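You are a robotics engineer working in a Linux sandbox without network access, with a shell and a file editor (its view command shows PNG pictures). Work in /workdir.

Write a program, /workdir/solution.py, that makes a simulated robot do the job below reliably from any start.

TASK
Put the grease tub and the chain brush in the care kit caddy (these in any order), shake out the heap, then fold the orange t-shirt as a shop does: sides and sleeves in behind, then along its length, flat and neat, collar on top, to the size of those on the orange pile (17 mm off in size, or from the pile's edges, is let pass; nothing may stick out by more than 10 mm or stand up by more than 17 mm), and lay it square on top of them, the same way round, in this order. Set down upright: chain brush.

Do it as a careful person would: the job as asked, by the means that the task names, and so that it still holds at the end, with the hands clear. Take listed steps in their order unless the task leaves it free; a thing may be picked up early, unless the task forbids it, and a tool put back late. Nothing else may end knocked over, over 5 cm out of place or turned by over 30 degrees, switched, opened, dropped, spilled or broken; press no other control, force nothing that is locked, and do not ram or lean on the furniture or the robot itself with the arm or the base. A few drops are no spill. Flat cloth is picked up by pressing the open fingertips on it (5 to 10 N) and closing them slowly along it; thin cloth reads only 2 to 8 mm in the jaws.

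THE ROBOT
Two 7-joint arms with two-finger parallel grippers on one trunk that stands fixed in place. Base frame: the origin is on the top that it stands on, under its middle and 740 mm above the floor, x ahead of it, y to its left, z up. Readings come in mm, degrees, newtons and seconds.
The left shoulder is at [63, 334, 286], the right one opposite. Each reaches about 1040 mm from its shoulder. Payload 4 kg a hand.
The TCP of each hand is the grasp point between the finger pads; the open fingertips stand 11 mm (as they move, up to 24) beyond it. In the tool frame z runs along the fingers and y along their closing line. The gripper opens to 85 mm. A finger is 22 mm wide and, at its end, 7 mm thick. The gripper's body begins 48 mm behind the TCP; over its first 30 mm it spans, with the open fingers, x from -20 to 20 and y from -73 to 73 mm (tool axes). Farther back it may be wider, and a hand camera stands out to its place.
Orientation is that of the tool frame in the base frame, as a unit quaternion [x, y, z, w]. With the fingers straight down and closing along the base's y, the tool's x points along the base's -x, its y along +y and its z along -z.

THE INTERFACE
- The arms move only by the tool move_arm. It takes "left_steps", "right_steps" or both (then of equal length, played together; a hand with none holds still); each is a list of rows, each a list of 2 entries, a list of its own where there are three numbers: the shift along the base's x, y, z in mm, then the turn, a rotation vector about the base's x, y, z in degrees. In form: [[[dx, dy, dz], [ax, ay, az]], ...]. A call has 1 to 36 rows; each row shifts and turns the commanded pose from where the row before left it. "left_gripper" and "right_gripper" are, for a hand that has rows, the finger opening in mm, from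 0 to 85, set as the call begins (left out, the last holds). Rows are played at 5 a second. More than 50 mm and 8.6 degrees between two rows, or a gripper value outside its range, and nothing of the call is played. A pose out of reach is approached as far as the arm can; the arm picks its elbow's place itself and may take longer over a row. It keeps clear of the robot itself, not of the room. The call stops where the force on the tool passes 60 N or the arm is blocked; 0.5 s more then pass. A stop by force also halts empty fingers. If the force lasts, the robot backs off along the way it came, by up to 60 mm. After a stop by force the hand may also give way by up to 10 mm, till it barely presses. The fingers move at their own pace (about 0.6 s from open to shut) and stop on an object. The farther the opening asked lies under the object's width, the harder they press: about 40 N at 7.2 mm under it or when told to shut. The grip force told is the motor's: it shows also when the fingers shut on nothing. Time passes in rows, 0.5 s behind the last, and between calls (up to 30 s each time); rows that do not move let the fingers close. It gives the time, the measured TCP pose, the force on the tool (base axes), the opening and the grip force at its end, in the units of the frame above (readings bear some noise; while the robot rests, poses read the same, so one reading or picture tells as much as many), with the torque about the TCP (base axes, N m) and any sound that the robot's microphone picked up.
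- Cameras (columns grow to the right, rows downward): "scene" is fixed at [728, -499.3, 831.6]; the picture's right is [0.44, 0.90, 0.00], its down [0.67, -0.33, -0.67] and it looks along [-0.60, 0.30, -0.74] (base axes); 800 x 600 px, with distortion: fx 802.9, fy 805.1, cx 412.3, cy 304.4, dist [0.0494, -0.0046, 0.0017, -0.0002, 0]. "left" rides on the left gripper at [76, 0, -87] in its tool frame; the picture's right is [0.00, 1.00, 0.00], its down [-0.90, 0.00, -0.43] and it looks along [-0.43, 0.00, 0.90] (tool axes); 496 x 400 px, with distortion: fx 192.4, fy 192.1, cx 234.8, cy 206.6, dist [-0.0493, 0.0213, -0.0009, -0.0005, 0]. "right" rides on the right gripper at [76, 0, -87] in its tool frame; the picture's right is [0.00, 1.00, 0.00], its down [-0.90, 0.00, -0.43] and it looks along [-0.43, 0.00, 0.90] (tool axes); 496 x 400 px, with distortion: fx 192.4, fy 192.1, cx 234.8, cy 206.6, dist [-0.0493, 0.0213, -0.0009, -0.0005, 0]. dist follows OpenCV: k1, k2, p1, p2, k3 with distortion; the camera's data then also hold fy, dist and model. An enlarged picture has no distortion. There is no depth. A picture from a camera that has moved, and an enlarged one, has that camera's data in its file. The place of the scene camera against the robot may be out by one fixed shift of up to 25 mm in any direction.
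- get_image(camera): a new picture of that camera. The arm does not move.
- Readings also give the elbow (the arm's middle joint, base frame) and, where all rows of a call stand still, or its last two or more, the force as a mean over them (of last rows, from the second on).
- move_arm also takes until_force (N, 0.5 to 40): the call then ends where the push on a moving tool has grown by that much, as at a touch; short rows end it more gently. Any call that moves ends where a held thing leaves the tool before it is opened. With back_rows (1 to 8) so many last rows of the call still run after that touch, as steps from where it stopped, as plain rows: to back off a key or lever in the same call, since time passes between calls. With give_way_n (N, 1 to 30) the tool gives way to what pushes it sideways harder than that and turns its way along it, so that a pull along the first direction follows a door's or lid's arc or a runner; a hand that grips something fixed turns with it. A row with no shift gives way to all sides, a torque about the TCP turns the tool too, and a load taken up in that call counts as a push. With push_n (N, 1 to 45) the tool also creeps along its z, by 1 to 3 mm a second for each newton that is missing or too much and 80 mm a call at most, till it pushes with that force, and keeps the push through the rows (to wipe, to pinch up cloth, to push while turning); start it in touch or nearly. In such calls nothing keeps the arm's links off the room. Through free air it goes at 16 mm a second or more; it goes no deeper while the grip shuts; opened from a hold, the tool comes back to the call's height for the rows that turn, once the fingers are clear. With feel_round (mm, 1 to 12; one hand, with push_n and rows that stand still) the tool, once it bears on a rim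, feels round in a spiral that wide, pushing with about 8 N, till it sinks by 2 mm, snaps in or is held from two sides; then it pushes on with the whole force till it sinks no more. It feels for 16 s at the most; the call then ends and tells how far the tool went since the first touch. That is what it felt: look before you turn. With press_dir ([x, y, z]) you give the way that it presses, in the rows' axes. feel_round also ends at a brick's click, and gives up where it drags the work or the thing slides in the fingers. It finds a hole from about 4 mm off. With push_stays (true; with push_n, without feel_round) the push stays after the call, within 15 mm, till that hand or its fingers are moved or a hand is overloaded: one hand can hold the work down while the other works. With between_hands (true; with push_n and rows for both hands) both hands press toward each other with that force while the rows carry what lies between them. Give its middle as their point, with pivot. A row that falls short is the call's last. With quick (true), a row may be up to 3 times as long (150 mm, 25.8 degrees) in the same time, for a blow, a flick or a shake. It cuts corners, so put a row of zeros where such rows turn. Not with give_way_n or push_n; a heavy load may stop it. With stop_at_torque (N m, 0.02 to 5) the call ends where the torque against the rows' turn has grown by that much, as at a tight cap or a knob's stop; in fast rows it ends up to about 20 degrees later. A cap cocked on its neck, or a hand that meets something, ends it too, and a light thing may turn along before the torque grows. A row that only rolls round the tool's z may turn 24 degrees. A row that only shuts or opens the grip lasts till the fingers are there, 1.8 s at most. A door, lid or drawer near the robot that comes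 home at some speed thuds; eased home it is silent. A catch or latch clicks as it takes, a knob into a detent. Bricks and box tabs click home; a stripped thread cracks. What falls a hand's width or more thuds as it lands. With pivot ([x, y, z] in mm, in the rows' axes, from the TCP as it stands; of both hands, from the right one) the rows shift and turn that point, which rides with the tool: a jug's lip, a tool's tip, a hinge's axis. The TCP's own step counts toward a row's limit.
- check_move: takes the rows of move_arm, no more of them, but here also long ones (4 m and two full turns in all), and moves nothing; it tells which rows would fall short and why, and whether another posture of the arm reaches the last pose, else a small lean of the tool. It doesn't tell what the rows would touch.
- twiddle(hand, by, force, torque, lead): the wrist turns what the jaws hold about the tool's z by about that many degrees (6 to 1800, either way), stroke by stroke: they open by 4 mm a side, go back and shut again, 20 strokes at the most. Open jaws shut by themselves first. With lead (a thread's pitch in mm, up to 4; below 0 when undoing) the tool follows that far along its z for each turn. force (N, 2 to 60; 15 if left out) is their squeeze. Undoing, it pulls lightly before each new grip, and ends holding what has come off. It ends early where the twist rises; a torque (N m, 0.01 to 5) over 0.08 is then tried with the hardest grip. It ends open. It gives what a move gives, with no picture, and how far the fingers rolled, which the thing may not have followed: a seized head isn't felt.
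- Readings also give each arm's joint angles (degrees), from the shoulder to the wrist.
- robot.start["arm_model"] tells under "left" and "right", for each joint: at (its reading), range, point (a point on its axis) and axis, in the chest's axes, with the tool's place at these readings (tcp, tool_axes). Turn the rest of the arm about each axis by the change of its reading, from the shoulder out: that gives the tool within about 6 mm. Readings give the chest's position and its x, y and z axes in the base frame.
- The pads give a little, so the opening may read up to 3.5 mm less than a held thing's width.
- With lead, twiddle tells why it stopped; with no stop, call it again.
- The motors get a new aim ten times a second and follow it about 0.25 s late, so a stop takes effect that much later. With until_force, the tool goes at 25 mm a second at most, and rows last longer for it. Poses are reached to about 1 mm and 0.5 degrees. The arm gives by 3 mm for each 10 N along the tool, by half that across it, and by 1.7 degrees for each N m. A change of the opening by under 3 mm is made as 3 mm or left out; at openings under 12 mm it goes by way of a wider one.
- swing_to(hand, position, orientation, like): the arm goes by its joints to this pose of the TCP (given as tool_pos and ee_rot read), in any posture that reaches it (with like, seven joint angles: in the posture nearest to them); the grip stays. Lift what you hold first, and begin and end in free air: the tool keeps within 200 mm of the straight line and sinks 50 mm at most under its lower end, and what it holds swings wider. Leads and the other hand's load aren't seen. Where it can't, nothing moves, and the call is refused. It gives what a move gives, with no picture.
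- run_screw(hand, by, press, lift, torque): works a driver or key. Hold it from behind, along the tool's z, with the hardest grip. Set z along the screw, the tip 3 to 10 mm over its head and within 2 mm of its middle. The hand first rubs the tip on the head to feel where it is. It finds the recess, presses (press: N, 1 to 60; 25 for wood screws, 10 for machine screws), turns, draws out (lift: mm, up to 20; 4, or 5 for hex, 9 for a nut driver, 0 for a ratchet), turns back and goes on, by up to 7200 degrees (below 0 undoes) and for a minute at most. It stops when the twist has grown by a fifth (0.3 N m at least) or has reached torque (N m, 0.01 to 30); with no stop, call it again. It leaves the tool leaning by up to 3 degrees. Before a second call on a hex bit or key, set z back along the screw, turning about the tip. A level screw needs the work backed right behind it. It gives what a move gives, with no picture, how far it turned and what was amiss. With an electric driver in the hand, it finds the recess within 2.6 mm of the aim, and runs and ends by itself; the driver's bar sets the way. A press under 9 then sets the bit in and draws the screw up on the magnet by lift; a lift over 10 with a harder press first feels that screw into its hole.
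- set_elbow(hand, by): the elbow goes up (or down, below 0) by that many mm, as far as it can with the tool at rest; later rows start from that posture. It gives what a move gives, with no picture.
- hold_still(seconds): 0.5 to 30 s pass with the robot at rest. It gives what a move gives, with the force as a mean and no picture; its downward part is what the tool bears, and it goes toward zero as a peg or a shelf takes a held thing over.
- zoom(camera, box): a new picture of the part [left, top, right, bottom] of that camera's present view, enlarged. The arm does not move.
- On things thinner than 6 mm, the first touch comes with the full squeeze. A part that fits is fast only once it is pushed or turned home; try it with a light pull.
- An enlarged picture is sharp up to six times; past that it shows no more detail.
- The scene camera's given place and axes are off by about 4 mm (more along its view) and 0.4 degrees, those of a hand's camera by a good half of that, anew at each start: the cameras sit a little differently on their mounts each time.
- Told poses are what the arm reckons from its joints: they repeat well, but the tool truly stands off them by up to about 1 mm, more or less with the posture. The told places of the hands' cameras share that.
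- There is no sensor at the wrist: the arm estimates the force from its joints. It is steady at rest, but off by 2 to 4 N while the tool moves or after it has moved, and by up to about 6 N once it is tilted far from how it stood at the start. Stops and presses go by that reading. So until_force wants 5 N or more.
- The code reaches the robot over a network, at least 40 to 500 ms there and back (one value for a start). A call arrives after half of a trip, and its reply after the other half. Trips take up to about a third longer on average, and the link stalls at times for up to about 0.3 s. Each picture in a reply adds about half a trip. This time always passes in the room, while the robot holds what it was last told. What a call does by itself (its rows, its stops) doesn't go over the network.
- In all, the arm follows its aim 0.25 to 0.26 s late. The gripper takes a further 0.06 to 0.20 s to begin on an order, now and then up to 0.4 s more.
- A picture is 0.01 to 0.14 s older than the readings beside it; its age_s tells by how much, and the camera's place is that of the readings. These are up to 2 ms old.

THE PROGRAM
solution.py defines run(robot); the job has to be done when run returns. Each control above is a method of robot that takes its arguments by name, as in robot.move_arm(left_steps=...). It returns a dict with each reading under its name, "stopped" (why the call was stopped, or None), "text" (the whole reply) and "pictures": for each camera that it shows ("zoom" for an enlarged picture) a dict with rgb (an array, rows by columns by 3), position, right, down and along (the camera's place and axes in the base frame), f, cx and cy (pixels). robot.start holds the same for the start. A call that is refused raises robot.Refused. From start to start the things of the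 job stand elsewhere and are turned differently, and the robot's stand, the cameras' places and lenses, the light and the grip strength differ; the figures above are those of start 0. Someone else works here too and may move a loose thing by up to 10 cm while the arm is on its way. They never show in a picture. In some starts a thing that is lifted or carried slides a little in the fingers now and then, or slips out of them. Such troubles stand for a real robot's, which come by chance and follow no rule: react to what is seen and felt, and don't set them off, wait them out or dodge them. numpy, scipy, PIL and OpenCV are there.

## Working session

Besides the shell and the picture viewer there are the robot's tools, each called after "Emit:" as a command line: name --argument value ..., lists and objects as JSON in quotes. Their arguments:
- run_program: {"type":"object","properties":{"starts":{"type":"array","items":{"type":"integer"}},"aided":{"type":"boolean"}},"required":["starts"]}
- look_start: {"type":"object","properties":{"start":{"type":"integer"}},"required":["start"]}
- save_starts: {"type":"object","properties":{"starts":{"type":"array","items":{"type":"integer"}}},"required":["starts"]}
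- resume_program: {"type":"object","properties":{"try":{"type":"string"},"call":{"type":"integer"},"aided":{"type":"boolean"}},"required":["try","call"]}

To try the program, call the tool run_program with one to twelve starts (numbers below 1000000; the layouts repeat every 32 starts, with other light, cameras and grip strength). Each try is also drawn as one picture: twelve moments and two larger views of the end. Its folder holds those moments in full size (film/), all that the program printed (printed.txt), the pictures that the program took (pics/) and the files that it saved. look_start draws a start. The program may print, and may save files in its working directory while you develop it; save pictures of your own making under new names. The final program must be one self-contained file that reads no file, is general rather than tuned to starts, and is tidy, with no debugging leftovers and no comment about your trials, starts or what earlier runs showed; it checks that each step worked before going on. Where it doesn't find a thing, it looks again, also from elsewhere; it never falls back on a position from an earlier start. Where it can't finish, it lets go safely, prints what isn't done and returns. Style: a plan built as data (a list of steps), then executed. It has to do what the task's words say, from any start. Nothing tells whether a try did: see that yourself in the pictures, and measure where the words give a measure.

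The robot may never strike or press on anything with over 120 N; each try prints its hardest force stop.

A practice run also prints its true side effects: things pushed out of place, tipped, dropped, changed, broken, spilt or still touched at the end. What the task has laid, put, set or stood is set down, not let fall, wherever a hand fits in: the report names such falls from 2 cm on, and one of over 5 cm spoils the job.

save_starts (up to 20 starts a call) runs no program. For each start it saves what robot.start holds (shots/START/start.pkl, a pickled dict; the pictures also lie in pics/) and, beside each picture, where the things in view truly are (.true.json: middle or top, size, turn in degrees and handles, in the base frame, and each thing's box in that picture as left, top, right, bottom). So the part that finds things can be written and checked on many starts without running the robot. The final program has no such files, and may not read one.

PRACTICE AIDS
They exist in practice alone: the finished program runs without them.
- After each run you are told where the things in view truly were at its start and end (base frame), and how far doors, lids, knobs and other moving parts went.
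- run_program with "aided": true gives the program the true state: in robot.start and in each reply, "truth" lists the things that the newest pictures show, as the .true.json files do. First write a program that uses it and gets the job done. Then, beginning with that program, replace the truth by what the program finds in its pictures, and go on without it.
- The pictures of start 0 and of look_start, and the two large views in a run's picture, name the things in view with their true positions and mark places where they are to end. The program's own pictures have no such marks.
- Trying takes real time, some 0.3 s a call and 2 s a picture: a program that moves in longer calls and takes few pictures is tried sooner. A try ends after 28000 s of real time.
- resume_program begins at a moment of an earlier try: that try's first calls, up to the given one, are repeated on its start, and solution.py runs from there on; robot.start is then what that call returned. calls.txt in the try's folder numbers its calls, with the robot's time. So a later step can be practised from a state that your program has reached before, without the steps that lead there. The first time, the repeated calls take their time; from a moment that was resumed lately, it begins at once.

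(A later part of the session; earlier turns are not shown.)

```bash
cd /workdir; cat src/c_vision.py src/d_handling.py src/e_shirt.py src/z_dev.py ex30.py
```

```text
# ---------------------------------------------------------------------------------------------
# Pictures
# ---------------------------------------------------------------------------------------------
class View:
    """A picture with its camera, in the bench frame."""

    def __init__(self, picture):
        self.rgb = np.ascontiguousarray(picture["rgb"])
        self.eye = BENCH.T @ picture["position"]
        self.axes = np.array([picture["right"], picture["down"], picture["along"]]) @ BENCH
        self.matrix = np.array([[picture["f"], 0, picture["cx"]],
                                [0, picture.get("fy", picture["f"]), picture["cy"]], [0, 0, 1.0]])
        self.dist = np.zeros(5) if picture.get("dist") is None else np.array(picture["dist"], float)

    def project(self, points):
        local = (np.asarray(points, float) - self.eye) @ self.axes.T
        depth = np.maximum(local[..., 2], 1e-3)
        x, y = np.clip(local[..., 0] / depth, -3, 3), np.clip(local[..., 1] / depth, -3, 3)
        k1, k2, p1, p2, k3 = self.dist
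        r2 = x * x + y * y
        gain = 1 + np.minimum(r2, 3) * (k1 + np.minimum(r2, 3) * (k2 + np.minimum(r2, 3) * k3))
        x, y = (x * gain + 2 * p1 * x * y + p2 * (r2 + 2 * x * x),
                y * gain + p1 * (r2 + 2 * y * y) + 2 * p2 * x * y)
        return np.stack([x, y], -1) * np.diag(self.matrix)[:2] + self.matrix[:2, 2]

    def rays(self, pixels):
        flat = cv2.undistortPoints(np.asarray(pixels, float).reshape(-1, 1, 2), self.matrix, self.dist)[:, 0]
        return np.column_stack([flat, np.ones(len(flat))]) @ self.axes

    def on_level(self, pixels, z):
        rays = self.rays(pixels)
        return (self.eye + rays * ((z - self.eye[2]) / np.minimum(rays[:, 2:], -1e-3)))[:, :2]

    def box_round(self, points, border=6):
        pixels = self.project(points)
        size = self.rgb.shape[1::-1]
        return [*np.clip(pixels.min(0) - border, 0, size), *np.clip(pixels.max(0) + border, 0, size)]

    def plan(self, low, high, z, scale=1.0):
        return Plan(self, low, high, z, scale)


class Plan:
    """A picture laid onto the level z, seen from above: columns along u, rows along v."""

    def __init__(self, view, low, high, z, scale):
        self.low, self.scale, self.eye, self.z = np.array(low, float), scale, view.eye, z
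        u, v = np.meshgrid(np.arange(low[0], high[0], scale), np.arange(low[1], high[1], scale))
        pixels = view.project(np.stack([u, v, np.full_like(u, z)], -1)).astype(np.float32)
        self.grid = np.stack([u, v], -1)
        self.rgb = cv2.remap(view.rgb, pixels[..., 0], pixels[..., 1], cv2.INTER_LINEAR)
        self.seen = np.all((pixels > 1) & (pixels < np.array(view.rgb.shape[1::-1]) - 2), -1)

    def place(self, pixels):
        return self.low + np.asarray(pixels, float) * self.scale

    def sample(self, image, points, order=1):
        index = (np.asarray(points) - self.low) / self.scale
        return ndimage.map_coordinates(image, [index[..., 1], index[..., 0]], order=order, mode="nearest")


def disc(radius):
    size = 2 * int(round(radius)) + 1
    return cv2.getStructuringElement(cv2.MORPH_ELLIPSE, (size, size))


def opened(mask, radius):
    return cv2.morphologyEx(mask.astype(np.uint8), cv2.MORPH_OPEN, disc(radius)) > 0


def closed(mask, radius):
    return cv2.morphologyEx(mask.astype(np.uint8), cv2.MORPH_CLOSE, disc(radius)) > 0


def closed_grey(image, radius):
    return cv2.morphologyEx(image, cv2.MORPH_CLOSE, disc(radius))


def grown(mask, radius):
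    return cv2.dilate(mask.astype(np.uint8), disc(radius)) > 0


def blobs(mask, least):
    """The connected parts of a mask with at least so many pixels, the largest first."""
    count, labels, stats, _ = cv2.connectedComponentsWithStats(mask.astype(np.uint8))
    order = 1 + np.argsort(-stats[1:, cv2.CC_STAT_AREA])
    return [labels == k for k in order if stats[k, cv2.CC_STAT_AREA] >= least]


def warm_hue(rgb):
    """Hue from red (0) to yellow (1), saturation and redness of each pixel."""
    r, g, b = cv2.split(cv2.GaussianBlur(rgb, (0, 0), 0.8).astype(np.float32))
    return (g - b) / np.maximum(r - b, 1), (r - b) / np.maximum(r, 1), r


def orange(rgb):
    hue, saturation, red = warm_hue(rgb)
    return (hue < 0.46) & (hue > 0.05) & (saturation > 0.5) & (red > 38)


def cloth_mask(plan):
    """The largest orange patch of a plan, its print included."""
    parts = blobs(opened(orange(plan.rgb) & plan.seen, 1), 400 / plan.scale ** 2)
    if not parts:
        raise Trouble("the shirt is not in view")
    return ndimage.binary_fill_holes(closed(parts[0], 3 / plan.scale))


def cloth_tip(plan, mask, direction, sharp=0.0):
    """The corner that reaches farthest in a direction, and the way it points.
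    sharp favours pointed corners over round folds."""
    mask = opened(mask, 1.5 / plan.scale)
    points = plan.grid[mask]
    score = points @ unit(direction)
    if sharp:
        score += sharp * plan.scale * ndimage.distance_transform_edt(~opened(mask, 22 / plan.scale))[mask]
    tip = points[score > score.max() - 2].mean(0)
    for _ in range(2):
        near = points[norm(points - tip) < 28]
        outward = unit(tip - near.mean(0))
        reach = near @ outward
        tip = near[reach > reach.max() - 1].mean(0)
    return tip, outward


def relief(views, points, levels, window=7):
    """The height at each of a grid of places: the level at which the views agree best."""
    def grain(view, z):
        pixels = view.project(np.dstack([points, np.full(points.shape[:2], z)])).astype(np.float32)
        grey = np.log(cv2.remap(view.rgb, pixels[..., 0], pixels[..., 1], cv2.INTER_LINEAR).sum(2) + 30.0)
        detail = ndimage.gaussian_filter(grey, 0.8) - ndimage.gaussian_filter(grey, 3.5)
        return detail / np.sqrt(ndimage.gaussian_filter(detail ** 2, window / 2) + 1e-6)

    scores = []
    for z in levels:
        first, *others = [grain(view, z) for view in views]
        scores.append(ndimage.gaussian_filter(first * sum(others), window))
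    scores = ndimage.gaussian_filter1d(scores, 1, axis=0)
    return ndimage.median_filter(np.asarray(levels)[np.argmax(scores, 0)], 7)


# ---------------------------------------------------------------------------------------------
# Looking at cloth and taking hold of it
# ---------------------------------------------------------------------------------------------
CAMERA_OUT, CAMERA_UP = 76.0, 111.0


def nearest_yaw(hand, xy, direction, near, turns=(0, 180)):
    """The yaw along a line that lies nearest to another one and within the wrist's range."""
    outward = heading(np.asarray(xy[:2]) - FOOT[hand])
    return min((in_range(hand, xy, direction + turn) for turn in turns),
               key=lambda yaw: abs(yaw - near) + 1000 * (abs(yaw - outward) > 155))


def viewpoint(centre, height, yaw):
    """The stop at which a hand's camera stands over a place."""
    return [*(np.asarray(centre, float) + (0.08 * height - CAMERA_OUT) * toward(yaw)), height - CAMERA_UP, yaw]


def close_view(arms, camera, low, high, z):
    """An enlarged picture of a part of the bench."""
    corners = [[u, v, z] for u in (low[0], high[0]) for v in (low[1], high[1])]
    return arms.look(camera, arms.look(camera).box_round(corners))


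def close_look(arms, camera, low, high, z=2.0):
    return close_view(arms, camera, low, high, z).plan(low, high, z)


def find_cloth(arms, hand, viewpoints, area, z):
    """The middle of the orange cloth in a part of the bench, sought from one viewpoint after the other."""
    for stop in viewpoints:
        arms.travel({hand: stop}, grip=40)
        arms.untwist(hand)
        plan = arms.look(hand).plan(*area, z, 2)
        with contextlib.suppress(Trouble):
            return plan.grid[cloth_mask(plan)].mean(0)
    raise Trouble("no orange cloth is in view")


def reach_down(arms, spots, opening):
    """Sets open fingertips on the cloth. A spot is [u, v, yaw]."""
    paths = arms.plan({hand: [[u, v, 55, yaw], [u, v, 0, yaw]] for hand, (u, v, yaw) in spots.items()},
                      opening, cant=0)
    for hand, path in paths.items():
        last = moved(path[-1], up=11 * abs(np.sin(np.radians(path[-1][4:] @ toward(path[-1][3])))) - 0.5)
        paths[hand] = [*path[:-2], moved(last, up=50), moved(last, up=12), last]
    if "left" in paths:
        arms.spare_wall(paths["left"])
    arms.go(paths, grip=opening, step=[STEP] * (len(paths[hand]) - 1) + [7])


def take_edges(arms, spots, inward, opening=32, least=0.6, from_outside=False):
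    """Pinches the cloth's edge and lifts it a little; a hand that has missed it tries again, farther in.
    With from_outside, the inner fingers stay where they are while the hands shut."""
    missing = list(spots)
    for depth in (0, 6, 13):
        reach_down(arms, {hand: (*(spots[hand][:2] + depth * inward[hand]), spots[hand][2]) for hand in missing}, opening)
        if from_outside:
            for gap in (*np.arange(opening - 10, 10, -9.5), 0):
                arms.go({hand: moved(arms.aim[hand], 5 * inward[hand]) for hand in missing}, grip=gap)
        else:
            arms.grip(missing, 0)
        with contextlib.suppress(Slip):
            arms.go({hand: [moved(arms.aim[hand], up=10)] for hand in missing}, step=5)
        missing = [hand for hand in spots if not holds_cloth(arms, hand) or arms.gap(hand) < least and not depth]
        if not missing:
            return
        log("pinch missed", missing) #DEV
        arms.grip(missing, opening)
    raise Trouble("the cloth's edge could not be pinched")


def holds_cloth(arms, hand):
    return 0.6 < arms.gap(hand) < 20


def check_hold(arms, hands):
    if not all(holds_cloth(arms, hand) for hand in hands):
        raise Slip("the cloth has slipped from the fingers")


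def stroke_out(arms, direction, length, levels):
    """Lets go, and strokes down the edge that stood between the fingers."""
    arms.grip(levels, 24)
    ends = {hand: moved(grazing(arms.aim[hand], 24), length * direction, level) for hand, level in levels.items()}
    arms.go({hand: [moved(end, -0.8 * length * direction), end] for hand, end in ends.items()}, step=12)


def tug(arms, edge, outward, by, level, near_yaw):
    """The left hand pinches an edge of the folded shirt and draws it outward."""
    spot = edge - 9 * outward
    yaw = nearest_yaw("left", spot, heading(outward) + 90, near_yaw)
    arms.travel({"left": [*spot, level + 65, yaw]}, grip=38)
    low = arms.plan({"left": [[*spot, level, yaw]]}, 38, cant=0)["left"][-1]
    arms.go({"left": [moved(low, up=60), moved(grazing(low, 38), up=level)]}, step=13)
    for gap in (28, 18, 0):
        arms.go({"left": moved(arms.aim["left"], -5 * outward)}, grip=gap)
    with contextlib.suppress(Slip):
        arms.go({"left": [moved(arms.aim["left"], up=8), moved(arms.aim["left"], by * outward, 8)]}, step=6)
    arms.grip(["left"], 26)
    arms.go({"left": [moved(arms.aim["left"], 14 * outward, 4), moved(arms.aim["left"], 14 * outward, 65)]}, step=12)


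def shake(arms, across, times=2):
    """Both hands flick the hanging cloth to and fro."""
    swings = [(-50, 0), (50, -50)] * times + [(0, 0), (0, 0)]
    arms.go({hand: [moved(arms.aim[hand], out * across, up) for out, up in swings] for hand in HANDS}, step=149, quick=True)


def pair(centre, angle, width, z, yaws):
    """Stops for both hands, side by side: angle is the direction from the left one to the right one."""
    return {hand: [*(np.asarray(centre) + side * width / 2 * toward(angle)), z, yaw]
            for hand, side, yaw in zip(HANDS, (-1, 1), yaws)}


def in_turn(*pairs):
    return {hand: [stops[hand] for stops in pairs] for hand in HANDS}


# ---------------------------------------------------------------------------------------------
# The shirt's own frame: x across it, y from the hem to the collar, the origin at the collar's top
# ---------------------------------------------------------------------------------------------
HALF_BODY, BODY_LENGTH, NECK_HALF = 157.0, 440.0, 55.0


class Frame:
    """A place and a direction on the bench."""

    def __init__(self, origin, angle):
        self.origin, self.angle = np.array(origin, float), angle
        self.along = toward(angle)
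        self.across = left_of(self.along)

    def place(self, x, y):
        return self.origin + np.multiply.outer(x, self.across) + np.multiply.outer(y, self.along)

    def own(self, points):
        return (np.asarray(points) - self.origin) @ np.column_stack([self.across, self.along])


def depth_map(plan, mask):
    """How far each place lies inside a patch (mm), below zero outside it."""
    inside, outside = ndimage.distance_transform_edt(mask), ndimage.distance_transform_edt(~mask)
    return ndimage.gaussian_filter(np.where(mask, inside - 0.5, 0.5 - outside), 1) * plan.scale


def fit_outline(plan, mask, outline, guess):
    """The frame in which the points of an outline lie best on the patch's edge, and how far off each is."""
    depth = depth_map(plan, mask)

    def misfit(p):
        return plan.sample(depth, Frame(p[:2], p[2]).place(*outline.T))

    p = [*guess.origin, guess.angle]
    for scale in (15, 4):
        p = least_squares(misfit, p, loss="cauchy", f_scale=scale, x_scale=[1, 1, 0.3], diff_step=1e-3).x
    return Frame(p[:2], p[2]), misfit(p)


def fit_spread(plan, mask, guess):
    """The frame of the spread shirt, near a guess. Tucks may draw its outline in, but nothing lies beyond it."""
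    depth, expected = depth_map(plan, mask), np.array([*guess.origin, guess.angle])

    def misfit(p):
        beyond = plan.sample(depth, Frame(p[:2], p[2]).place(*SPREAD.T))
        scale = np.where(beyond > 0, 20, 4)
        return [*(np.sign(beyond) * scale * np.sqrt(np.log1p((beyond / scale) ** 2))), *((p - expected) * [0.3, 0.3, 1.8])]

    fits = [least_squares(misfit, expected + [*(k * guess.across), k / 8], x_scale=[1, 1, 0.3], diff_step=1e-3) for k in (-25, 0, 25)]
    p = min(fits, key=lambda fit: fit.cost).x
    shirt = Frame(p[:2], p[2])
    return shirt, plan.sample(depth, shirt.place(*SPREAD.T))


def both_sides(*lines):
    half = np.vstack([np.linspace(a, b, int(norm(np.subtract(b, a)) / 10) + 2) for a, b in lines])
    return np.vstack([half, half * [-1, 1]])


SPREAD = both_sides([(HALF_BODY, -395), (HALF_BODY, -215)], [(NECK_HALF + 15, -13), (130, -38)], [(0, -6), (30, -4)])
FOLDED = both_sides([(89, -190), (89, -35)], [(0, -217), (65, -216)], [(66, -13), (82, -22)], [(0, -13), (25, -11)])


import pickle, time, builtins
def log(*a):
    with open("log.txt", "a") as f: builtins.print(*a, file=f)
DEV = {"n": 0, "t": time.time(), "truth": None}
def dev_shirt(reply):
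    for t in reply.get("truth") or []:
        if t["name"] == "orange t-shirt":
            DEV["truth"] = t
            return t
def dev_corners():
    t = DEV["truth"]
    return np.array([BENCH.T @ c for c in t["own_corners"] + [t["neck"]]])
def trace_move(arms, chains, first, reply, before, options):
    for line in reply["text"].split("\n"):
        if not line.startswith(("left_", "right_", "time_s", "chest", "left joints", "right joints", "stopped in row 1 (", "stops so")):
            log("   >", line[:200])
    n = len(next(iter(chains.values()))[first:first + 37])
    full = {h: chains[h][first:first + 37] if h in chains else np.tile(arms.aim[h], (n, 1)) for h in HANDS}
    sw = {h: np.linspace(arms.chain[h].swivel(before[h]), arms.chain[h].swivel(arms.joints(h)), n) for h in HANDS}
    DEV["calls"] = DEV.get("calls", 0) + 1
    for h in chains:
        c = full[h]
        cl = clearances(h, c, arms.gap(h), sw[h], arms.things, arm_balls(other(h), full[other(h)], arms.gap(other(h)), sw[other(h)])[0])
        tight = {k: (int(v.min()), int(v.argmin())) for k, v in cl.items() if v.min() < 10}
        q = arms.measured(h)
        log("#%d %s %2d r%3.0f t%.1f" % (DEV["calls"], h[0], len(c) - 1, time.time() - DEV["t"], reply["time_s"]), np.round(q).astype(int).tolist(),
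              "e%.1f" % norm(q[:3] - arms.aim[h][:3]), "F", np.round(arms.force(h)).astype(int).tolist(), "gap", arms.gap(h),
              options or "", "sw%d" % sw[h][-1], "q", " ".join("%d" % j for j in arms.joints(h)), ("TIGHT %s" % tight) if tight else "")
    DEV["t"] = time.time()
def trace_picture(arms, camera, box, reply):
    DEV["n"] += 1
    DEV["calls"] = DEV.get("calls", 0) + 1
    t = dev_shirt(reply)
    log("#%d pic" % DEV["calls"], DEV["n"], camera, "zoom" if box is not None else "", *([np.round(dev_corners()).astype(int).tolist(), "open", t["lies_open"], "top", t["top_z"]] if t else []))
    p = dict(reply["pictures"][camera if box is None else "zoom"])
    p["rgb"] = cv2.imencode(".png", p["rgb"])[1]
    pickle.dump({"pic": p, "truth": reply.get("truth"), "aim": arms.aim, "camera": camera, "error": arms.camera_error.get(camera)}, open("p%03d.pkl" % DEV["n"], "wb"))
    DEV["t"] = time.time()
def dev_draw(name, plan, mask=None, points=(), lines=()):
    im = np.ascontiguousarray(plan.rgb[:, :, ::-1])
    if mask is not None:
        cv2.drawContours(im, cv2.findContours(mask.astype(np.uint8), cv2.RETR_LIST, cv2.CHAIN_APPROX_NONE)[0], -1, (255, 255, 0), 1)
    px = lambda p: np.round((np.asarray(p)[..., :2] - plan.low) / plan.scale).astype(np.int32)
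    for l in lines:
        cv2.polylines(im, [px(l)], True, (255, 0, 0), 1)
    for p in points:
        cv2.circle(im, tuple(px(p).tolist()), 4, (0, 255, 0), -1)
    cv2.imwrite("d%03d_%s.jpg" % (DEV["n"], name), im[::-1])

def dev_thing(robot, name, key="centre"):
    for t in robot.start.get("truth") or []:
        if t["name"] == name and key in t:
            return BENCH.T @ t[key]
def dev_variant(robot, n):
    return int(abs(robot.start["left_tool_pos"][0] + robot.start["right_tool_pos"][1]) * 10) % n

def dev_save(job, name):
    fr = lambda f: None if f is None else (f.origin.round(1).tolist(), round(float(f.angle), 2))
    state = {"name": name, "call": DEV.get("calls", 0), "time": job.arms.reading["time_s"], "caddy": fr(job.caddy), "bottles": [(c.round().tolist(), h) for c, h in job.bottles],
             "places": {k: fr(f) for k, f in job.places.items()}, "shirt": fr(job.shirt), "pile": fr(job.pile), "held": job.held and [float(x) for x in job.held],
             "aim": {h: q.round(2).tolist() for h, q in job.arms.aim.items()}}
    with open("states.txt", "a") as f: builtins.print(repr(state), file=f)
def dev_job(robot, run='', name=''):
    dev_resume(robot)
    job = Job(robot)
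    st = min([s for s in DEV_STATES if run in s['run'] and name in s['name']], key=lambda s: sum(norm(np.array(s["aim"][h][:3]) - job.arms.aim[h][:3]) for h in HANDS) + abs(s.get("time", robot.start["time_s"]) - robot.start["time_s"]) * 100)
    fr = lambda f: None if f is None else Frame(*f)
    job.caddy, job.shirt, job.pile = fr(st["caddy"]), fr(st["shirt"]), fr(st["pile"])
    job.held = st.get("held")
    job.bottles = [(np.array(c), h) for c, h in st["bottles"]]
    job.places = {k: fr(f) for k, f in st["places"].items()}
    job.arms.things = kit_rods(job)
    DEV["calls"] = st["call"]; DEV["start"] = st["run"]
    log("resumed", st["run"], st["name"], st["call"], robot.start["time_s"])
    return job
def dev_resume(robot, arms=None):
    if "arm_model" not in robot.start:
        robot.start["arm_model"] = DEV_MODEL
DEV_MODEL = {'left': {'at': [46.39, 37.13, 1.99, 43.58, -1.21, 99.3, 134.96], 'range': [[-175.0, 175.0], [-126.0, 126.0], [-175.0, 175.0], [2.0, 145.0], [-175.0, 175.0], [-117.0, 117.0], [-175.0, 175.0]], 'point': [[60.0, 330.0, -128.3], [63.9, 333.7, 0.0], [156.1, 246.2, 167.8], [239.2, 149.7, 335.4], [380.1, -0.3, 369.0], [453.9, -74.3, 386.1], [453.8, -74.5, 218.6]], 'axis': [[0.0, 0.0, -1.0], [0.7241, 0.6897, 0.0], [0.4163, -0.4371, 0.7973], [0.7046, 0.7093, 0.0209], [0.6977, -0.6978, 0.1618], [0.7071, 0.7071, 0.0001], [0.0001, 0.0, -1.0]], 'slides': [False, False, False, False, False, False, False], 'tcp': [453.8, -74.5, 76.6], 'tool_axes': [[-1.0, -0.0006, -0.0001], [-0.0006, 1.0, 0.0], [0.0001, 0.0, -1.0]]}, 'right': {'at': [-13.77, 17.53, 31.51, 77.56, -9.08, 87.4, -135.48], 'range': [[-175.0, 175.0], [-126.0, 126.0], [-175.0, 175.0], [2.0, 145.0], [-175.0, 175.0], [-117.0, 117.0], [-175.0, 175.0]], 'point': [[60.0, -330.0, -128.3], [58.7, -335.2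, 0.0], [118.7, -356.5, 200.6], [184.7, -367.0, 400.3], [337.6, -508.4, 389.8], [413.2, -582.5, 385.0], [413.3, -582.3, 217.6]], 'axis': [[0.0, 0.0, 1.0], [0.238, 0.9713, 0.0], [-0.2925, 0.0717, -0.9536], [0.6869, 0.7095, -0.1574], [-0.7126, 0.7001, 0.0453], [0.7008, 0.7134, 0.0003], [-0.0002, -0.0002, 1.0]], 'slides': [False, False, False, False, False, False, False], 'tcp': [413.4, -582.3, 75.5], 'tool_axes': [[-1.0, -0.0005, -0.0002], [-0.0005, 1.0, 0.0002], [0.0002, 0.0002, -1.0]]}}


def shots(arms, down=200, half=130):
    q = (arms.aim["left"] + arms.aim["right"]) / 2
    arms.look("scene", arms.look("scene").box_round([[q[0] + a, q[1] + b, z] for a in (-half, half) for b in (-half, half) for z in (max(q[2] - down, 0), q[2] + 20)]))




def snap(job, name):
    job.arms.look("scene")
    C = job.shirt.own(dev_corners()[:, :2]).round().astype(int)
    log("snap", name, "n%d,%d h%d,%d %d,%d" % (*C[4], *C[0], *C[1]), job.arms.gap("left"), job.arms.gap("right"))


_run = run
def run(robot):
    v = dev_variant(robot, 4); DEV["steep"] = (0.85, 1.0)[v % 2]; log("variant", v)
    PLAN[:] = [p for p in PLAN if p[1] is not stow]
    _run(robot)
```

```bash
cd /workdir; cat src/g_spread.py; cat st.py fin.py pk.py
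```

```text
# ---------------------------------------------------------------------------------------------
# From the heap to the flat shirt
# ---------------------------------------------------------------------------------------------
CLOTH_AREA = ((-90.0, -130.0), (520.0, WALL))
HEAP_VIEWS = ((240, 200), (130, 230), (340, 150))
LAY_ANGLE, HEM_SPAN = -17.0, 292.0


def check_camera(job):
    """Looks at the heap twice from one place, with the left hand turned half round: what differs is its camera's error."""
    arms = job.arms
    heap = find_cloth(arms, "left", [viewpoint(place, 460, -90) for place in HEAP_VIEWS], CLOTH_AREA, 20)
    centre, seen = np.clip(heap, [120, 150], [290, 250]), []
    for yaw in (-100, 80):
        arms.travel({"left": [*(centre - CAMERA_OUT * toward(yaw)), 420 - CAMERA_UP, yaw]})
        seen.append(warm_hue(close_look(arms, "left", centre - 140, centre + 140, 10).rgb)[1])
    match = cv2.matchTemplate(seen[0], seen[1][20:-20, 20:-20], cv2.TM_CCOEFF_NORMED)
    _, score, _, peak = cv2.minMaxLoc(match)
    log("camera error", Frame((20, 20), -100).own(peak).round(1) / 2, round(score, 3)) #DEV
    if score > 0.9:
        arms.camera_error["left"] += Frame((20, 20), -100).own(peak) / 2


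def make_room(job):
    """Takes the left hand out of the right one's way."""
    job.arms.travel({"left": [[200, 300, 356, -90], [-50, 180, 306, -60]]}, grip=40)
    job.arms.untwist("left")


def free_length(job):
    """How far along the wall the bench is clear of the care kit."""
    return min([centre[0] for centre, height in job.bottles if height > 50] + [job.caddy.origin[0] - CADDY_SIZE[0] / 2 - 20])


def find_heap(job):
    """A close look at the heap, from above."""
    arms = job.arms
    arms.things = kit_rods(job)
    centre = find_cloth(arms, "right", [viewpoint(np.add(place, (90, -60)), 487, 90) for place in HEAP_VIEWS], CLOTH_AREA, 20)
    arms.travel({"right": viewpoint(centre + [-20, 30], 360, 100)})
    plan = close_look(arms, "right", centre - 180, centre + 180)
    return plan, cloth_mask(plan)


def open_heap(job):
    """Lifts the heap by a sleeve and by a fold, and draws it out so that the other sleeve lies free."""
    arms = job.arms
    plan, mask = find_heap(job)
    centre = plan.grid[mask].mean(0)
    tip, tip_out = cloth_tip(plan, mask, toward(113), 3)
    fold, fold_out = cloth_tip(plan, mask, toward(heading(tip - centre) + 80))
    dev_draw("heap", plan, mask, [tip, fold]) #DEV
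    tip, fold = tip - 11 * tip_out, fold - 15 * fold_out
    left_yaw = nearest_yaw("left", fold, heading(fold_out), 0)
    right_yaw = nearest_yaw("right", tip, heading(tip_out), 90)
    arms.travel({"right": [centre[0] + 130, 250, 250, 100], "left": [*fold, 150, left_yaw]})
    take_edges(arms, {"left": (*fold, left_yaw)}, {"left": -fold_out}, 40)
    aside = fold + 10 * fold_out
    arms.travel({"left": [*aside, 12, left_yaw], "right": [*tip, 100, right_yaw]})
    take_edges(arms, {"right": (*tip, right_yaw)}, {"right": -tip_out}, 34, 2.0)
    arms.travel({"left": [[*aside, 76, left_yaw], [max(centre[0] - 150, 20), 250, 236, 0], [60, 260, 476, 0], [60, 120, 476, 0]],
                 "right": [[*(tip + [10, -10]), 86, right_yaw], [centre[0] + 110, 290, 236, 45], [390, 260, 476, 0], [390, 120, 476, 0]]})
    arms.travel({"left": [[60, 150, 416, 0], [60, 380, 176, 0], [70, 385, 21, 0]],
                 "right": [[390, 150, 416, 0], [390, 380, 176, 0], [380, 380, 116, 0]]}, step=40)
    check_hold(arms, HANDS)
    arms.grip(["left"], 40)


def shake_by_sleeves(job):
    """Takes the other sleeve as well, shakes the shirt and lays it down with its hem to the wall."""
    arms = job.arms
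    arms.travel({"left": [moved(arms.aim["left"][:4], (-5, -10), 105), viewpoint((140, 150), 330, -60)]})
    plan = close_look(arms, "left", (0, 20), (330, 330))
    mask = cloth_mask(plan)
    tip, out = cloth_tip(plan, mask, (-0.2, -1), 1)
    dev_draw("apex", plan, mask, [tip, tip - 15 * out]) #DEV
    spot = tip - 14 * out
    yaw = nearest_yaw("left", spot, heading(out), 60)
    arms.travel({"left": [*spot, 150, yaw]})
    take_edges(arms, {"left": (*spot, yaw)}, {"left": -out}, 40, 2.0)
    arms.travel({"left": [[*spot, 146, yaw], [-30, 290, 406, 0]], "right": [[400, 350, 226, 0], [440, 290, 406, 0]]})
    shake(arms, toward(90))
    way = [(355, 376), (350, 345), (290, 300), (180, 186)]
    arms.travel({"left": [[-30, v, z, 0] for v, z in way] + [[-10, 195, 15, 0]],
                 "right": [[440, v, z, 0] for v, z in way] + [[min(free_length(job), 410), 205, 15, 0]]}, step=40)
    check_hold(arms, HANDS)
    arms.grip(HANDS, 40)


def shake_by_hem(job):
    """Takes the hem's corners and shakes the shirt out."""
    arms = job.arms
    arms.travel({"left": [moved(arms.aim["left"][:4], up=120), viewpoint((200, 320), 380, -90)],
                 "right": [moved(arms.aim["right"][:4], up=140), [440, 150, 200, 100]]})
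    plan = close_look(arms, "left", (-30, 200), (450, WALL))
    mask = cloth_mask(plan)
    corners = {hand: cloth_tip(plan, mask, (0.6 * side, 1), 1)[0] for hand, side in zip(HANDS, (-1, 1))}
    dev_draw("hem", plan, mask, list(corners.values())) #DEV
    log("hem span", norm(corners["right"] - corners["left"])) #DEV
    along = unit(corners["right"] - corners["left"])
    spots = {hand: (*(corners[hand] + side * 12 * along - left_of(along)), heading(along) + turn)
             for hand, side, turn in (("left", 1, 0), ("right", -1, 180))}
    arms.travel({hand: [u, v, 130, yaw] for hand, (u, v, yaw) in spots.items()})
    arms.untwist("right")
    take_edges(arms, spots, {hand: -left_of(along) for hand in HANDS})
    middle, yaws = min(190, free_length(job) - 215), (0, 180)
    arms.travel(in_turn(pair((middle, 340), 0, HEM_SPAN - 7, 150, yaws), pair((middle, 300), 0, HEM_SPAN, 480, yaws)))
    shake(arms, toward(90))
    check_hold(arms, HANDS)


def lay_face_down(job):
    """Lays the hanging shirt along the bench, collar first."""
    arms = job.arms
    line = Frame((np.interp(free_length(job), [353, 403, 503], [-42, -15, 60]), 243), LAY_ANGLE)

    def hands(centre, z, turn=LAY_ANGLE - 90):
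        return pair(centre, turn, HEM_SPAN, z, (turn, turn + 180))

    arms.travel(in_turn(hands((200, 230), 480, -20), hands((200, 230), 480, -40), hands((200, 220), 480, -60),
                        hands((215, 210), 480, -80), hands((250, 190), 480, -95), hands(line.place(0, 350), 470)))
    arms.travel(in_turn(hands(line.place(0, 410), 450), hands(line.place(0, 410), 425)), step=15)
    arms.travel(in_turn(*[hands(line.place(x, y), z) for x, y, z in ((0, 300, 360), (15, 140, 225), (10, 30, 80), (0, -12, 6))]), step=45)
    check_hold(arms, HANDS)
    stroke_out(arms, -line.along, 18, {hand: 7 for hand in HANDS})
    arms.go({hand: moved(arms.aim[hand], up=30) for hand in HANDS}, step=10)
    job.shirt = Frame(line.place(13, 405), LAY_ANGLE + 1.5)
    locate_shirt(job)


def locate_shirt(job):
    plan, mask = survey(job)
    job.shirt, misfit = fit_spread(plan, mask, job.shirt)
    log("frame", job.shirt.origin.round(), round(job.shirt.angle, 1), "misfit", np.percentile(np.abs(misfit), [50, 80, 95]).round(1)) #DEV
    if np.percentile(np.abs(misfit), 80) > 25 or mask.sum() < 110000:
        raise Spoilt("the shirt does not lie spread out")
    if np.sum(mask & ~orange(plan.rgb)) > 900:
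        raise Spoilt("the shirt lies face up")


def survey(job, y=-220, height=520, z=6.0):
    """Takes both hands away from the shirt and looks at it from above."""
    arms = job.arms
    arms.travel({"left": [moved(arms.aim["left"][:4], up=100), viewpoint(job.shirt.place(0, y) - [0, 25], height, -90)],
                 "right": [moved(arms.aim["right"][:4], up=130), [450, -40, 260, 20]]})
    for hand in HANDS:
        arms.untwist(hand, 25)
    plan = close_look(arms, "left", np.add(CLOTH_AREA[0], [-60, 0]), CLOTH_AREA[1], z)
    job.sight = plan, cloth_mask(plan)
    return job.sight
"st.py RUN scale which [starts] : the shirt before the named steps (in its own frame), and reliefs on the pile"
from dev import *
import sys,re
run_,sc,which=sys.argv[1],float(sys.argv[2]),sys.argv[3]
dirs=[d for d in sorted(glob.glob('runs/%s_start*'%run_),key=lambda d:int(d.split('start')[1])) if len(sys.argv)<5 or d.split('start')[1] in sys.argv[4:]]
def flat(v,F,x0,x1,y0,y1,z):
    X,Y=np.meshgrid(np.arange(x1,x0,-sc),np.arange(y1,y0,-sc)); P=F.place(X,Y)
    if np.ndim(z): z=cv2.resize(z,X.shape[::-1])
    px=v.project(np.dstack([P,z+0*X])).astype(np.float32); im=cv2.GaussianBlur(v.rgb,(0,0),0.4*sc); im=bgr(cv2.remap(im,px[...,0],px[...,1],cv2.INTER_LINEAR))
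    m=orange(im[:,:,::-1]); g=200/max(np.median(im[...,2][m]) if m.any() else 200,60)
    return np.clip(im*g,0,255).astype(np.uint8),(lambda x,y:(int((x1-x)/sc),int((y1-y)/sc)))
def truth(r,n,f):
    for m in range(n,0,-1):
        ts=[t for t in load(r,m)[1]['truth'] or [] if f(t)]
        if ts: return max(ts,key=lambda t:t['centre'][2])
rows=[]
for d in dirs:
    r=d[5:]; L=open(d+'/log.txt').read(); S=[eval(l.replace('np.float64','')) for l in open(d+'/states.txt')]
    pics={m[0]:int(m[1]) for m in re.findall(r'== (.*) call \d+ pic (\d+)',L)}; st={s['name']:s for s in S}
    ims=[]
    for key,name,box,z,k in (('g','stretch the sleeves',(-270,270,-470,30),6,0),('a','fold the first side in',(-270,270,-470,30),6,0),('b','fold the second side in',(-130,270,-470,30),8,0),('c','fold the shirt along its length',(-130,130,-470,30),10,0),('d','lift the folded shirt',(-130,130,-270,30),16,2)):
        if key in which and name in pics and pics[name]+k:
            im,px=flat(load(r,pics[name]+k)[0],Frame(*st[name]['shirt']),*box,z)
            cv2.rectangle(im,px(92,-2),px(-92,-224),(255,255,0),1); ims.append(im)
    P=[int(x) for x in re.findall(r'^PILE (\d+)',L,re.M)]
    for n in ([P[0]] if P and 'e' in which else [])+([P[-1]] if len(P)>('e' in which) and 'f' in which else []):
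        t=truth(r,n,lambda t:t['name'].startswith('folded')); F=Frame((BENCH.T@t['centre'])[:2],135+t['yaw']); vs=[load(r,n+k)[0] for k in (0,2,4)]
        X,Y=np.meshgrid(np.arange(130,-130,-1.),np.arange(150,-150,-1.)); H=relief(vs,F.place(X,Y),np.arange(58,124,1.5)); Hs=ndimage.gaussian_filter(H,3)
        im,px=flat(vs[0],F,-130,130,-150,150,np.maximum(Hs,70)); m=ndimage.binary_fill_holes(closed(orange(im[:,:,::-1]),4)); inner=~grown(~m,8/sc); h=cv2.resize(H-62,m.shape[::-1])
        c=cv2.applyColorMap(np.clip(h*255/50,0,255).astype(np.uint8),cv2.COLORMAP_TURBO); c[~m]//=4
        s=truth(r,n+4,lambda t:t['name']=='orange t-shirt'); C=F.own(np.array([BENCH.T@c_ for c_ in s['corners']+[s['neck']]])[:,:2])
        print(r,n,'top',s['top_z']-62,'h50,95,99',np.percentile(h[inner],[50,95,99]).round(0),'corners+neck',C.round().astype(int).tolist())
        for i in (im,c): cv2.rectangle(i,px(94.5,114.5),px(-94.5,-114.5),(255,255,255),1); ims.append(i)
    if ims:
        h=max(i.shape[0] for i in ims); row=np.hstack([np.pad(i,((0,h-i.shape[0]),(0,2),(0,0))) for i in ims]); cv2.putText(row,r.split('start')[1],(3,16),0,0.6,(0,255,255),2); rows.append(row)
w=max(r.shape[1] for r in rows); h=max(r.shape[0] for r in rows); rows=[np.pad(r,((0,h+2-r.shape[0]),(0,w-r.shape[1]),(0,0))) for r in rows]
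n=max(1,min(len(rows),1900//w)); rows+=[rows[0]*0]*(-len(rows)%n)
cv2.imwrite('v/a.png',np.vstack([np.hstack(rows[i:i+n]) for i in range(0,len(rows),n)]))
"fin.py RUN [scale]: outline of the laid shirt against the true pile, before and after the pats"
from dev import *
import sys,re
run_=sys.argv[1]; sc=float(sys.argv[2]) if len(sys.argv)>2 else 1.0
def truth(r,n,f):
    for m in range(n,0,-1):
        ts=[t for t in load(r,m)[1]['truth'] or [] if f(t)]
        if ts: return max(ts,key=lambda t:t['centre'][2])
ims=[]
for d in sorted(glob.glob('runs/%s_start*'%run_),key=lambda d:int(d.split('start')[1])):
    r=d[5:]; L=open(d+'/log.txt').read(); P=[int(x) for x in re.findall(r'^PILE (\d+)',L,re.M)]
    if not P: print(r,*re.findall('TROUBLE.*',L)); continue
    out=[]
    for n in (P[0],P[-1]):
        t=truth(r,n,lambda t:t['name'].startswith('folded')); F=Frame((BENCH.T@t['centre'])[:2],135+t['yaw']); vs=[load(r,n+k)[0] for k in (0,2,4)]
        X,Y=np.meshgrid(np.arange(125,-125,-1.),np.arange(140,-140,-1.)); G=F.place(X,Y); H=relief(vs,G,np.arange(58,124,1.5)); Z=np.maximum(ndimage.gaussian_filter(H,3),70)
        def ortho(v):
            px=v.project(np.dstack([G,Z])).astype(np.float32); return cv2.remap(cv2.GaussianBlur(v.rgb,(0,0),0.4),px[...,0],px[...,1],cv2.INTER_LINEAR)
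        im=ortho(vs[0]); col=ndimage.binary_fill_holes(closed(orange(im),9))
        m=blobs(opened(ndimage.binary_fill_holes(col&((H>73)|(Y>50)&(abs(X)<45)&(H>64))),4),100)[0]
        xs=[np.nanmedian(f(np.where(m,X,np.nan)[60:220],1)) for f in (np.nanmin,np.nanmax)]; fold=np.nanmedian(np.nanmin(np.where(m,Y,np.nan)[:,65:185],0))
        s=truth(r,n+4,lambda t:t['name']=='orange t-shirt'); C=F.own(np.array([BENCH.T@c for c in s['own_corners']+[s['neck']]])[:,:2])
        out.append('x %4d..%3d (%4d..%3d) y %4d(%4d)..%3d len %d top %d med %d neck %3d,%3d hem %3d %3d'%(*xs,X[m].min(),X[m].max(),fold,Y[m].min(),Y[m].max(),Y[m].max()-Y[m].min(),s['top_z']-62,np.median(H[m])-62,*C[4],C[0,1],C[1,1]))
    print(r[9:].rjust(3),re.findall(r' L \d+',L)[-1],re.findall(r'layers (.*)',L)[-1],out[0][out[0].index('y '):out[0].index(' med')],'->',out[1])
    im=bgr(im); im=np.clip(im*200./np.median(im[...,2][m]),0,255).astype(np.uint8)
    for c in cv2.findContours(m.astype(np.uint8),cv2.RETR_LIST,cv2.CHAIN_APPROX_NONE)[0]: im[c[::4,0,1],c[::4,0,0]]=(255,255,0)
    cv2.rectangle(im,(30,25),(219,254),(255,255,255),1); im=cv2.resize(im,None,fx=1/sc,fy=1/sc,interpolation=cv2.INTER_AREA); cv2.putText(im,r[9:],(3,16),0,0.6,(0,255,255),2); ims.append(im)
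n=6; ims+=[ims[0]*0]*(-len(ims)%n)
cv2.imwrite('v/a.png',np.vstack([np.hstack(ims[i:i+n]) for i in range(0,len(ims),n)]))
"pk.py RUN scale: face-down packages in their aligned frames"
from dev import *
import sys,re
run_,sc=sys.argv[1],float(sys.argv[2])
class J: pass
ims=[]
for d in sorted(glob.glob('runs/%s_start*'%run_),key=lambda d:int(d.split('start')[1])):
    L=open(d+'/log.txt').read(); S=[eval(l.replace('np.float64','')) for l in open(d+'/states.txt')]
    pics={m[0]:int(m[1]) for m in re.findall(r'== (.*) call \d+ pic (\d+)',L)}; st={s['name']:s for s in S}; name='lift the folded shirt'
    if name not in pics: continue
    v,dd=load(d[5:],pics[name]+2); j=J(); j.shirt=Frame(*st[name]['shirt']); plan=v.plan(np.add(CLOTH_AREA[0],[-60,0]),CLOTH_AREA[1],12); j.sight=plan,cloth_mask(plan); align_frame(j,-200); F=j.shirt
    X,Y=np.meshgrid(np.arange(115,-115,-sc),np.arange(15,-260,-sc)); px=v.project(np.dstack([F.place(X,Y),np.interp(-Y,[20,45,200,230],[8,26,26,14])])).astype(np.float32)
    im=bgr(cv2.remap(cv2.GaussianBlur(v.rgb,(0,0),0.3*sc),px[...,0],px[...,1],cv2.INTER_LINEAR)); im=np.clip(im*200./np.median(im[...,2]),0,255).astype(np.uint8)
    p=lambda x,y:(int((115-x)/sc),int((15-y)/sc))
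    for y in (0,-50,-75,-100,-225,-240):
        for x in (-72,72): cv2.line(im,p(x-6,y),p(x+6,y),(255,255,0),1)
    t=[t for t in dd['truth'] or [] if t['name']=='orange t-shirt']
    if t:
        C=F.own(np.array([BENCH.T@c for c in t[0]['own_corners']+[t[0]['neck']]])[:,:2])
        for c in C: cv2.circle(im,p(*c),3,(0,255,0),-1)
    cv2.putText(im,d.split('start')[1],(3,16),0,0.6,(0,255,255),2); ims.append(im)
n=6; ims+=[ims[0]*0]*(-len(ims)%n)
cv2.imwrite('v/a.png',np.vstack([np.hstack(ims[i:i+n]) for i in range(0,len(ims),n)]))
```

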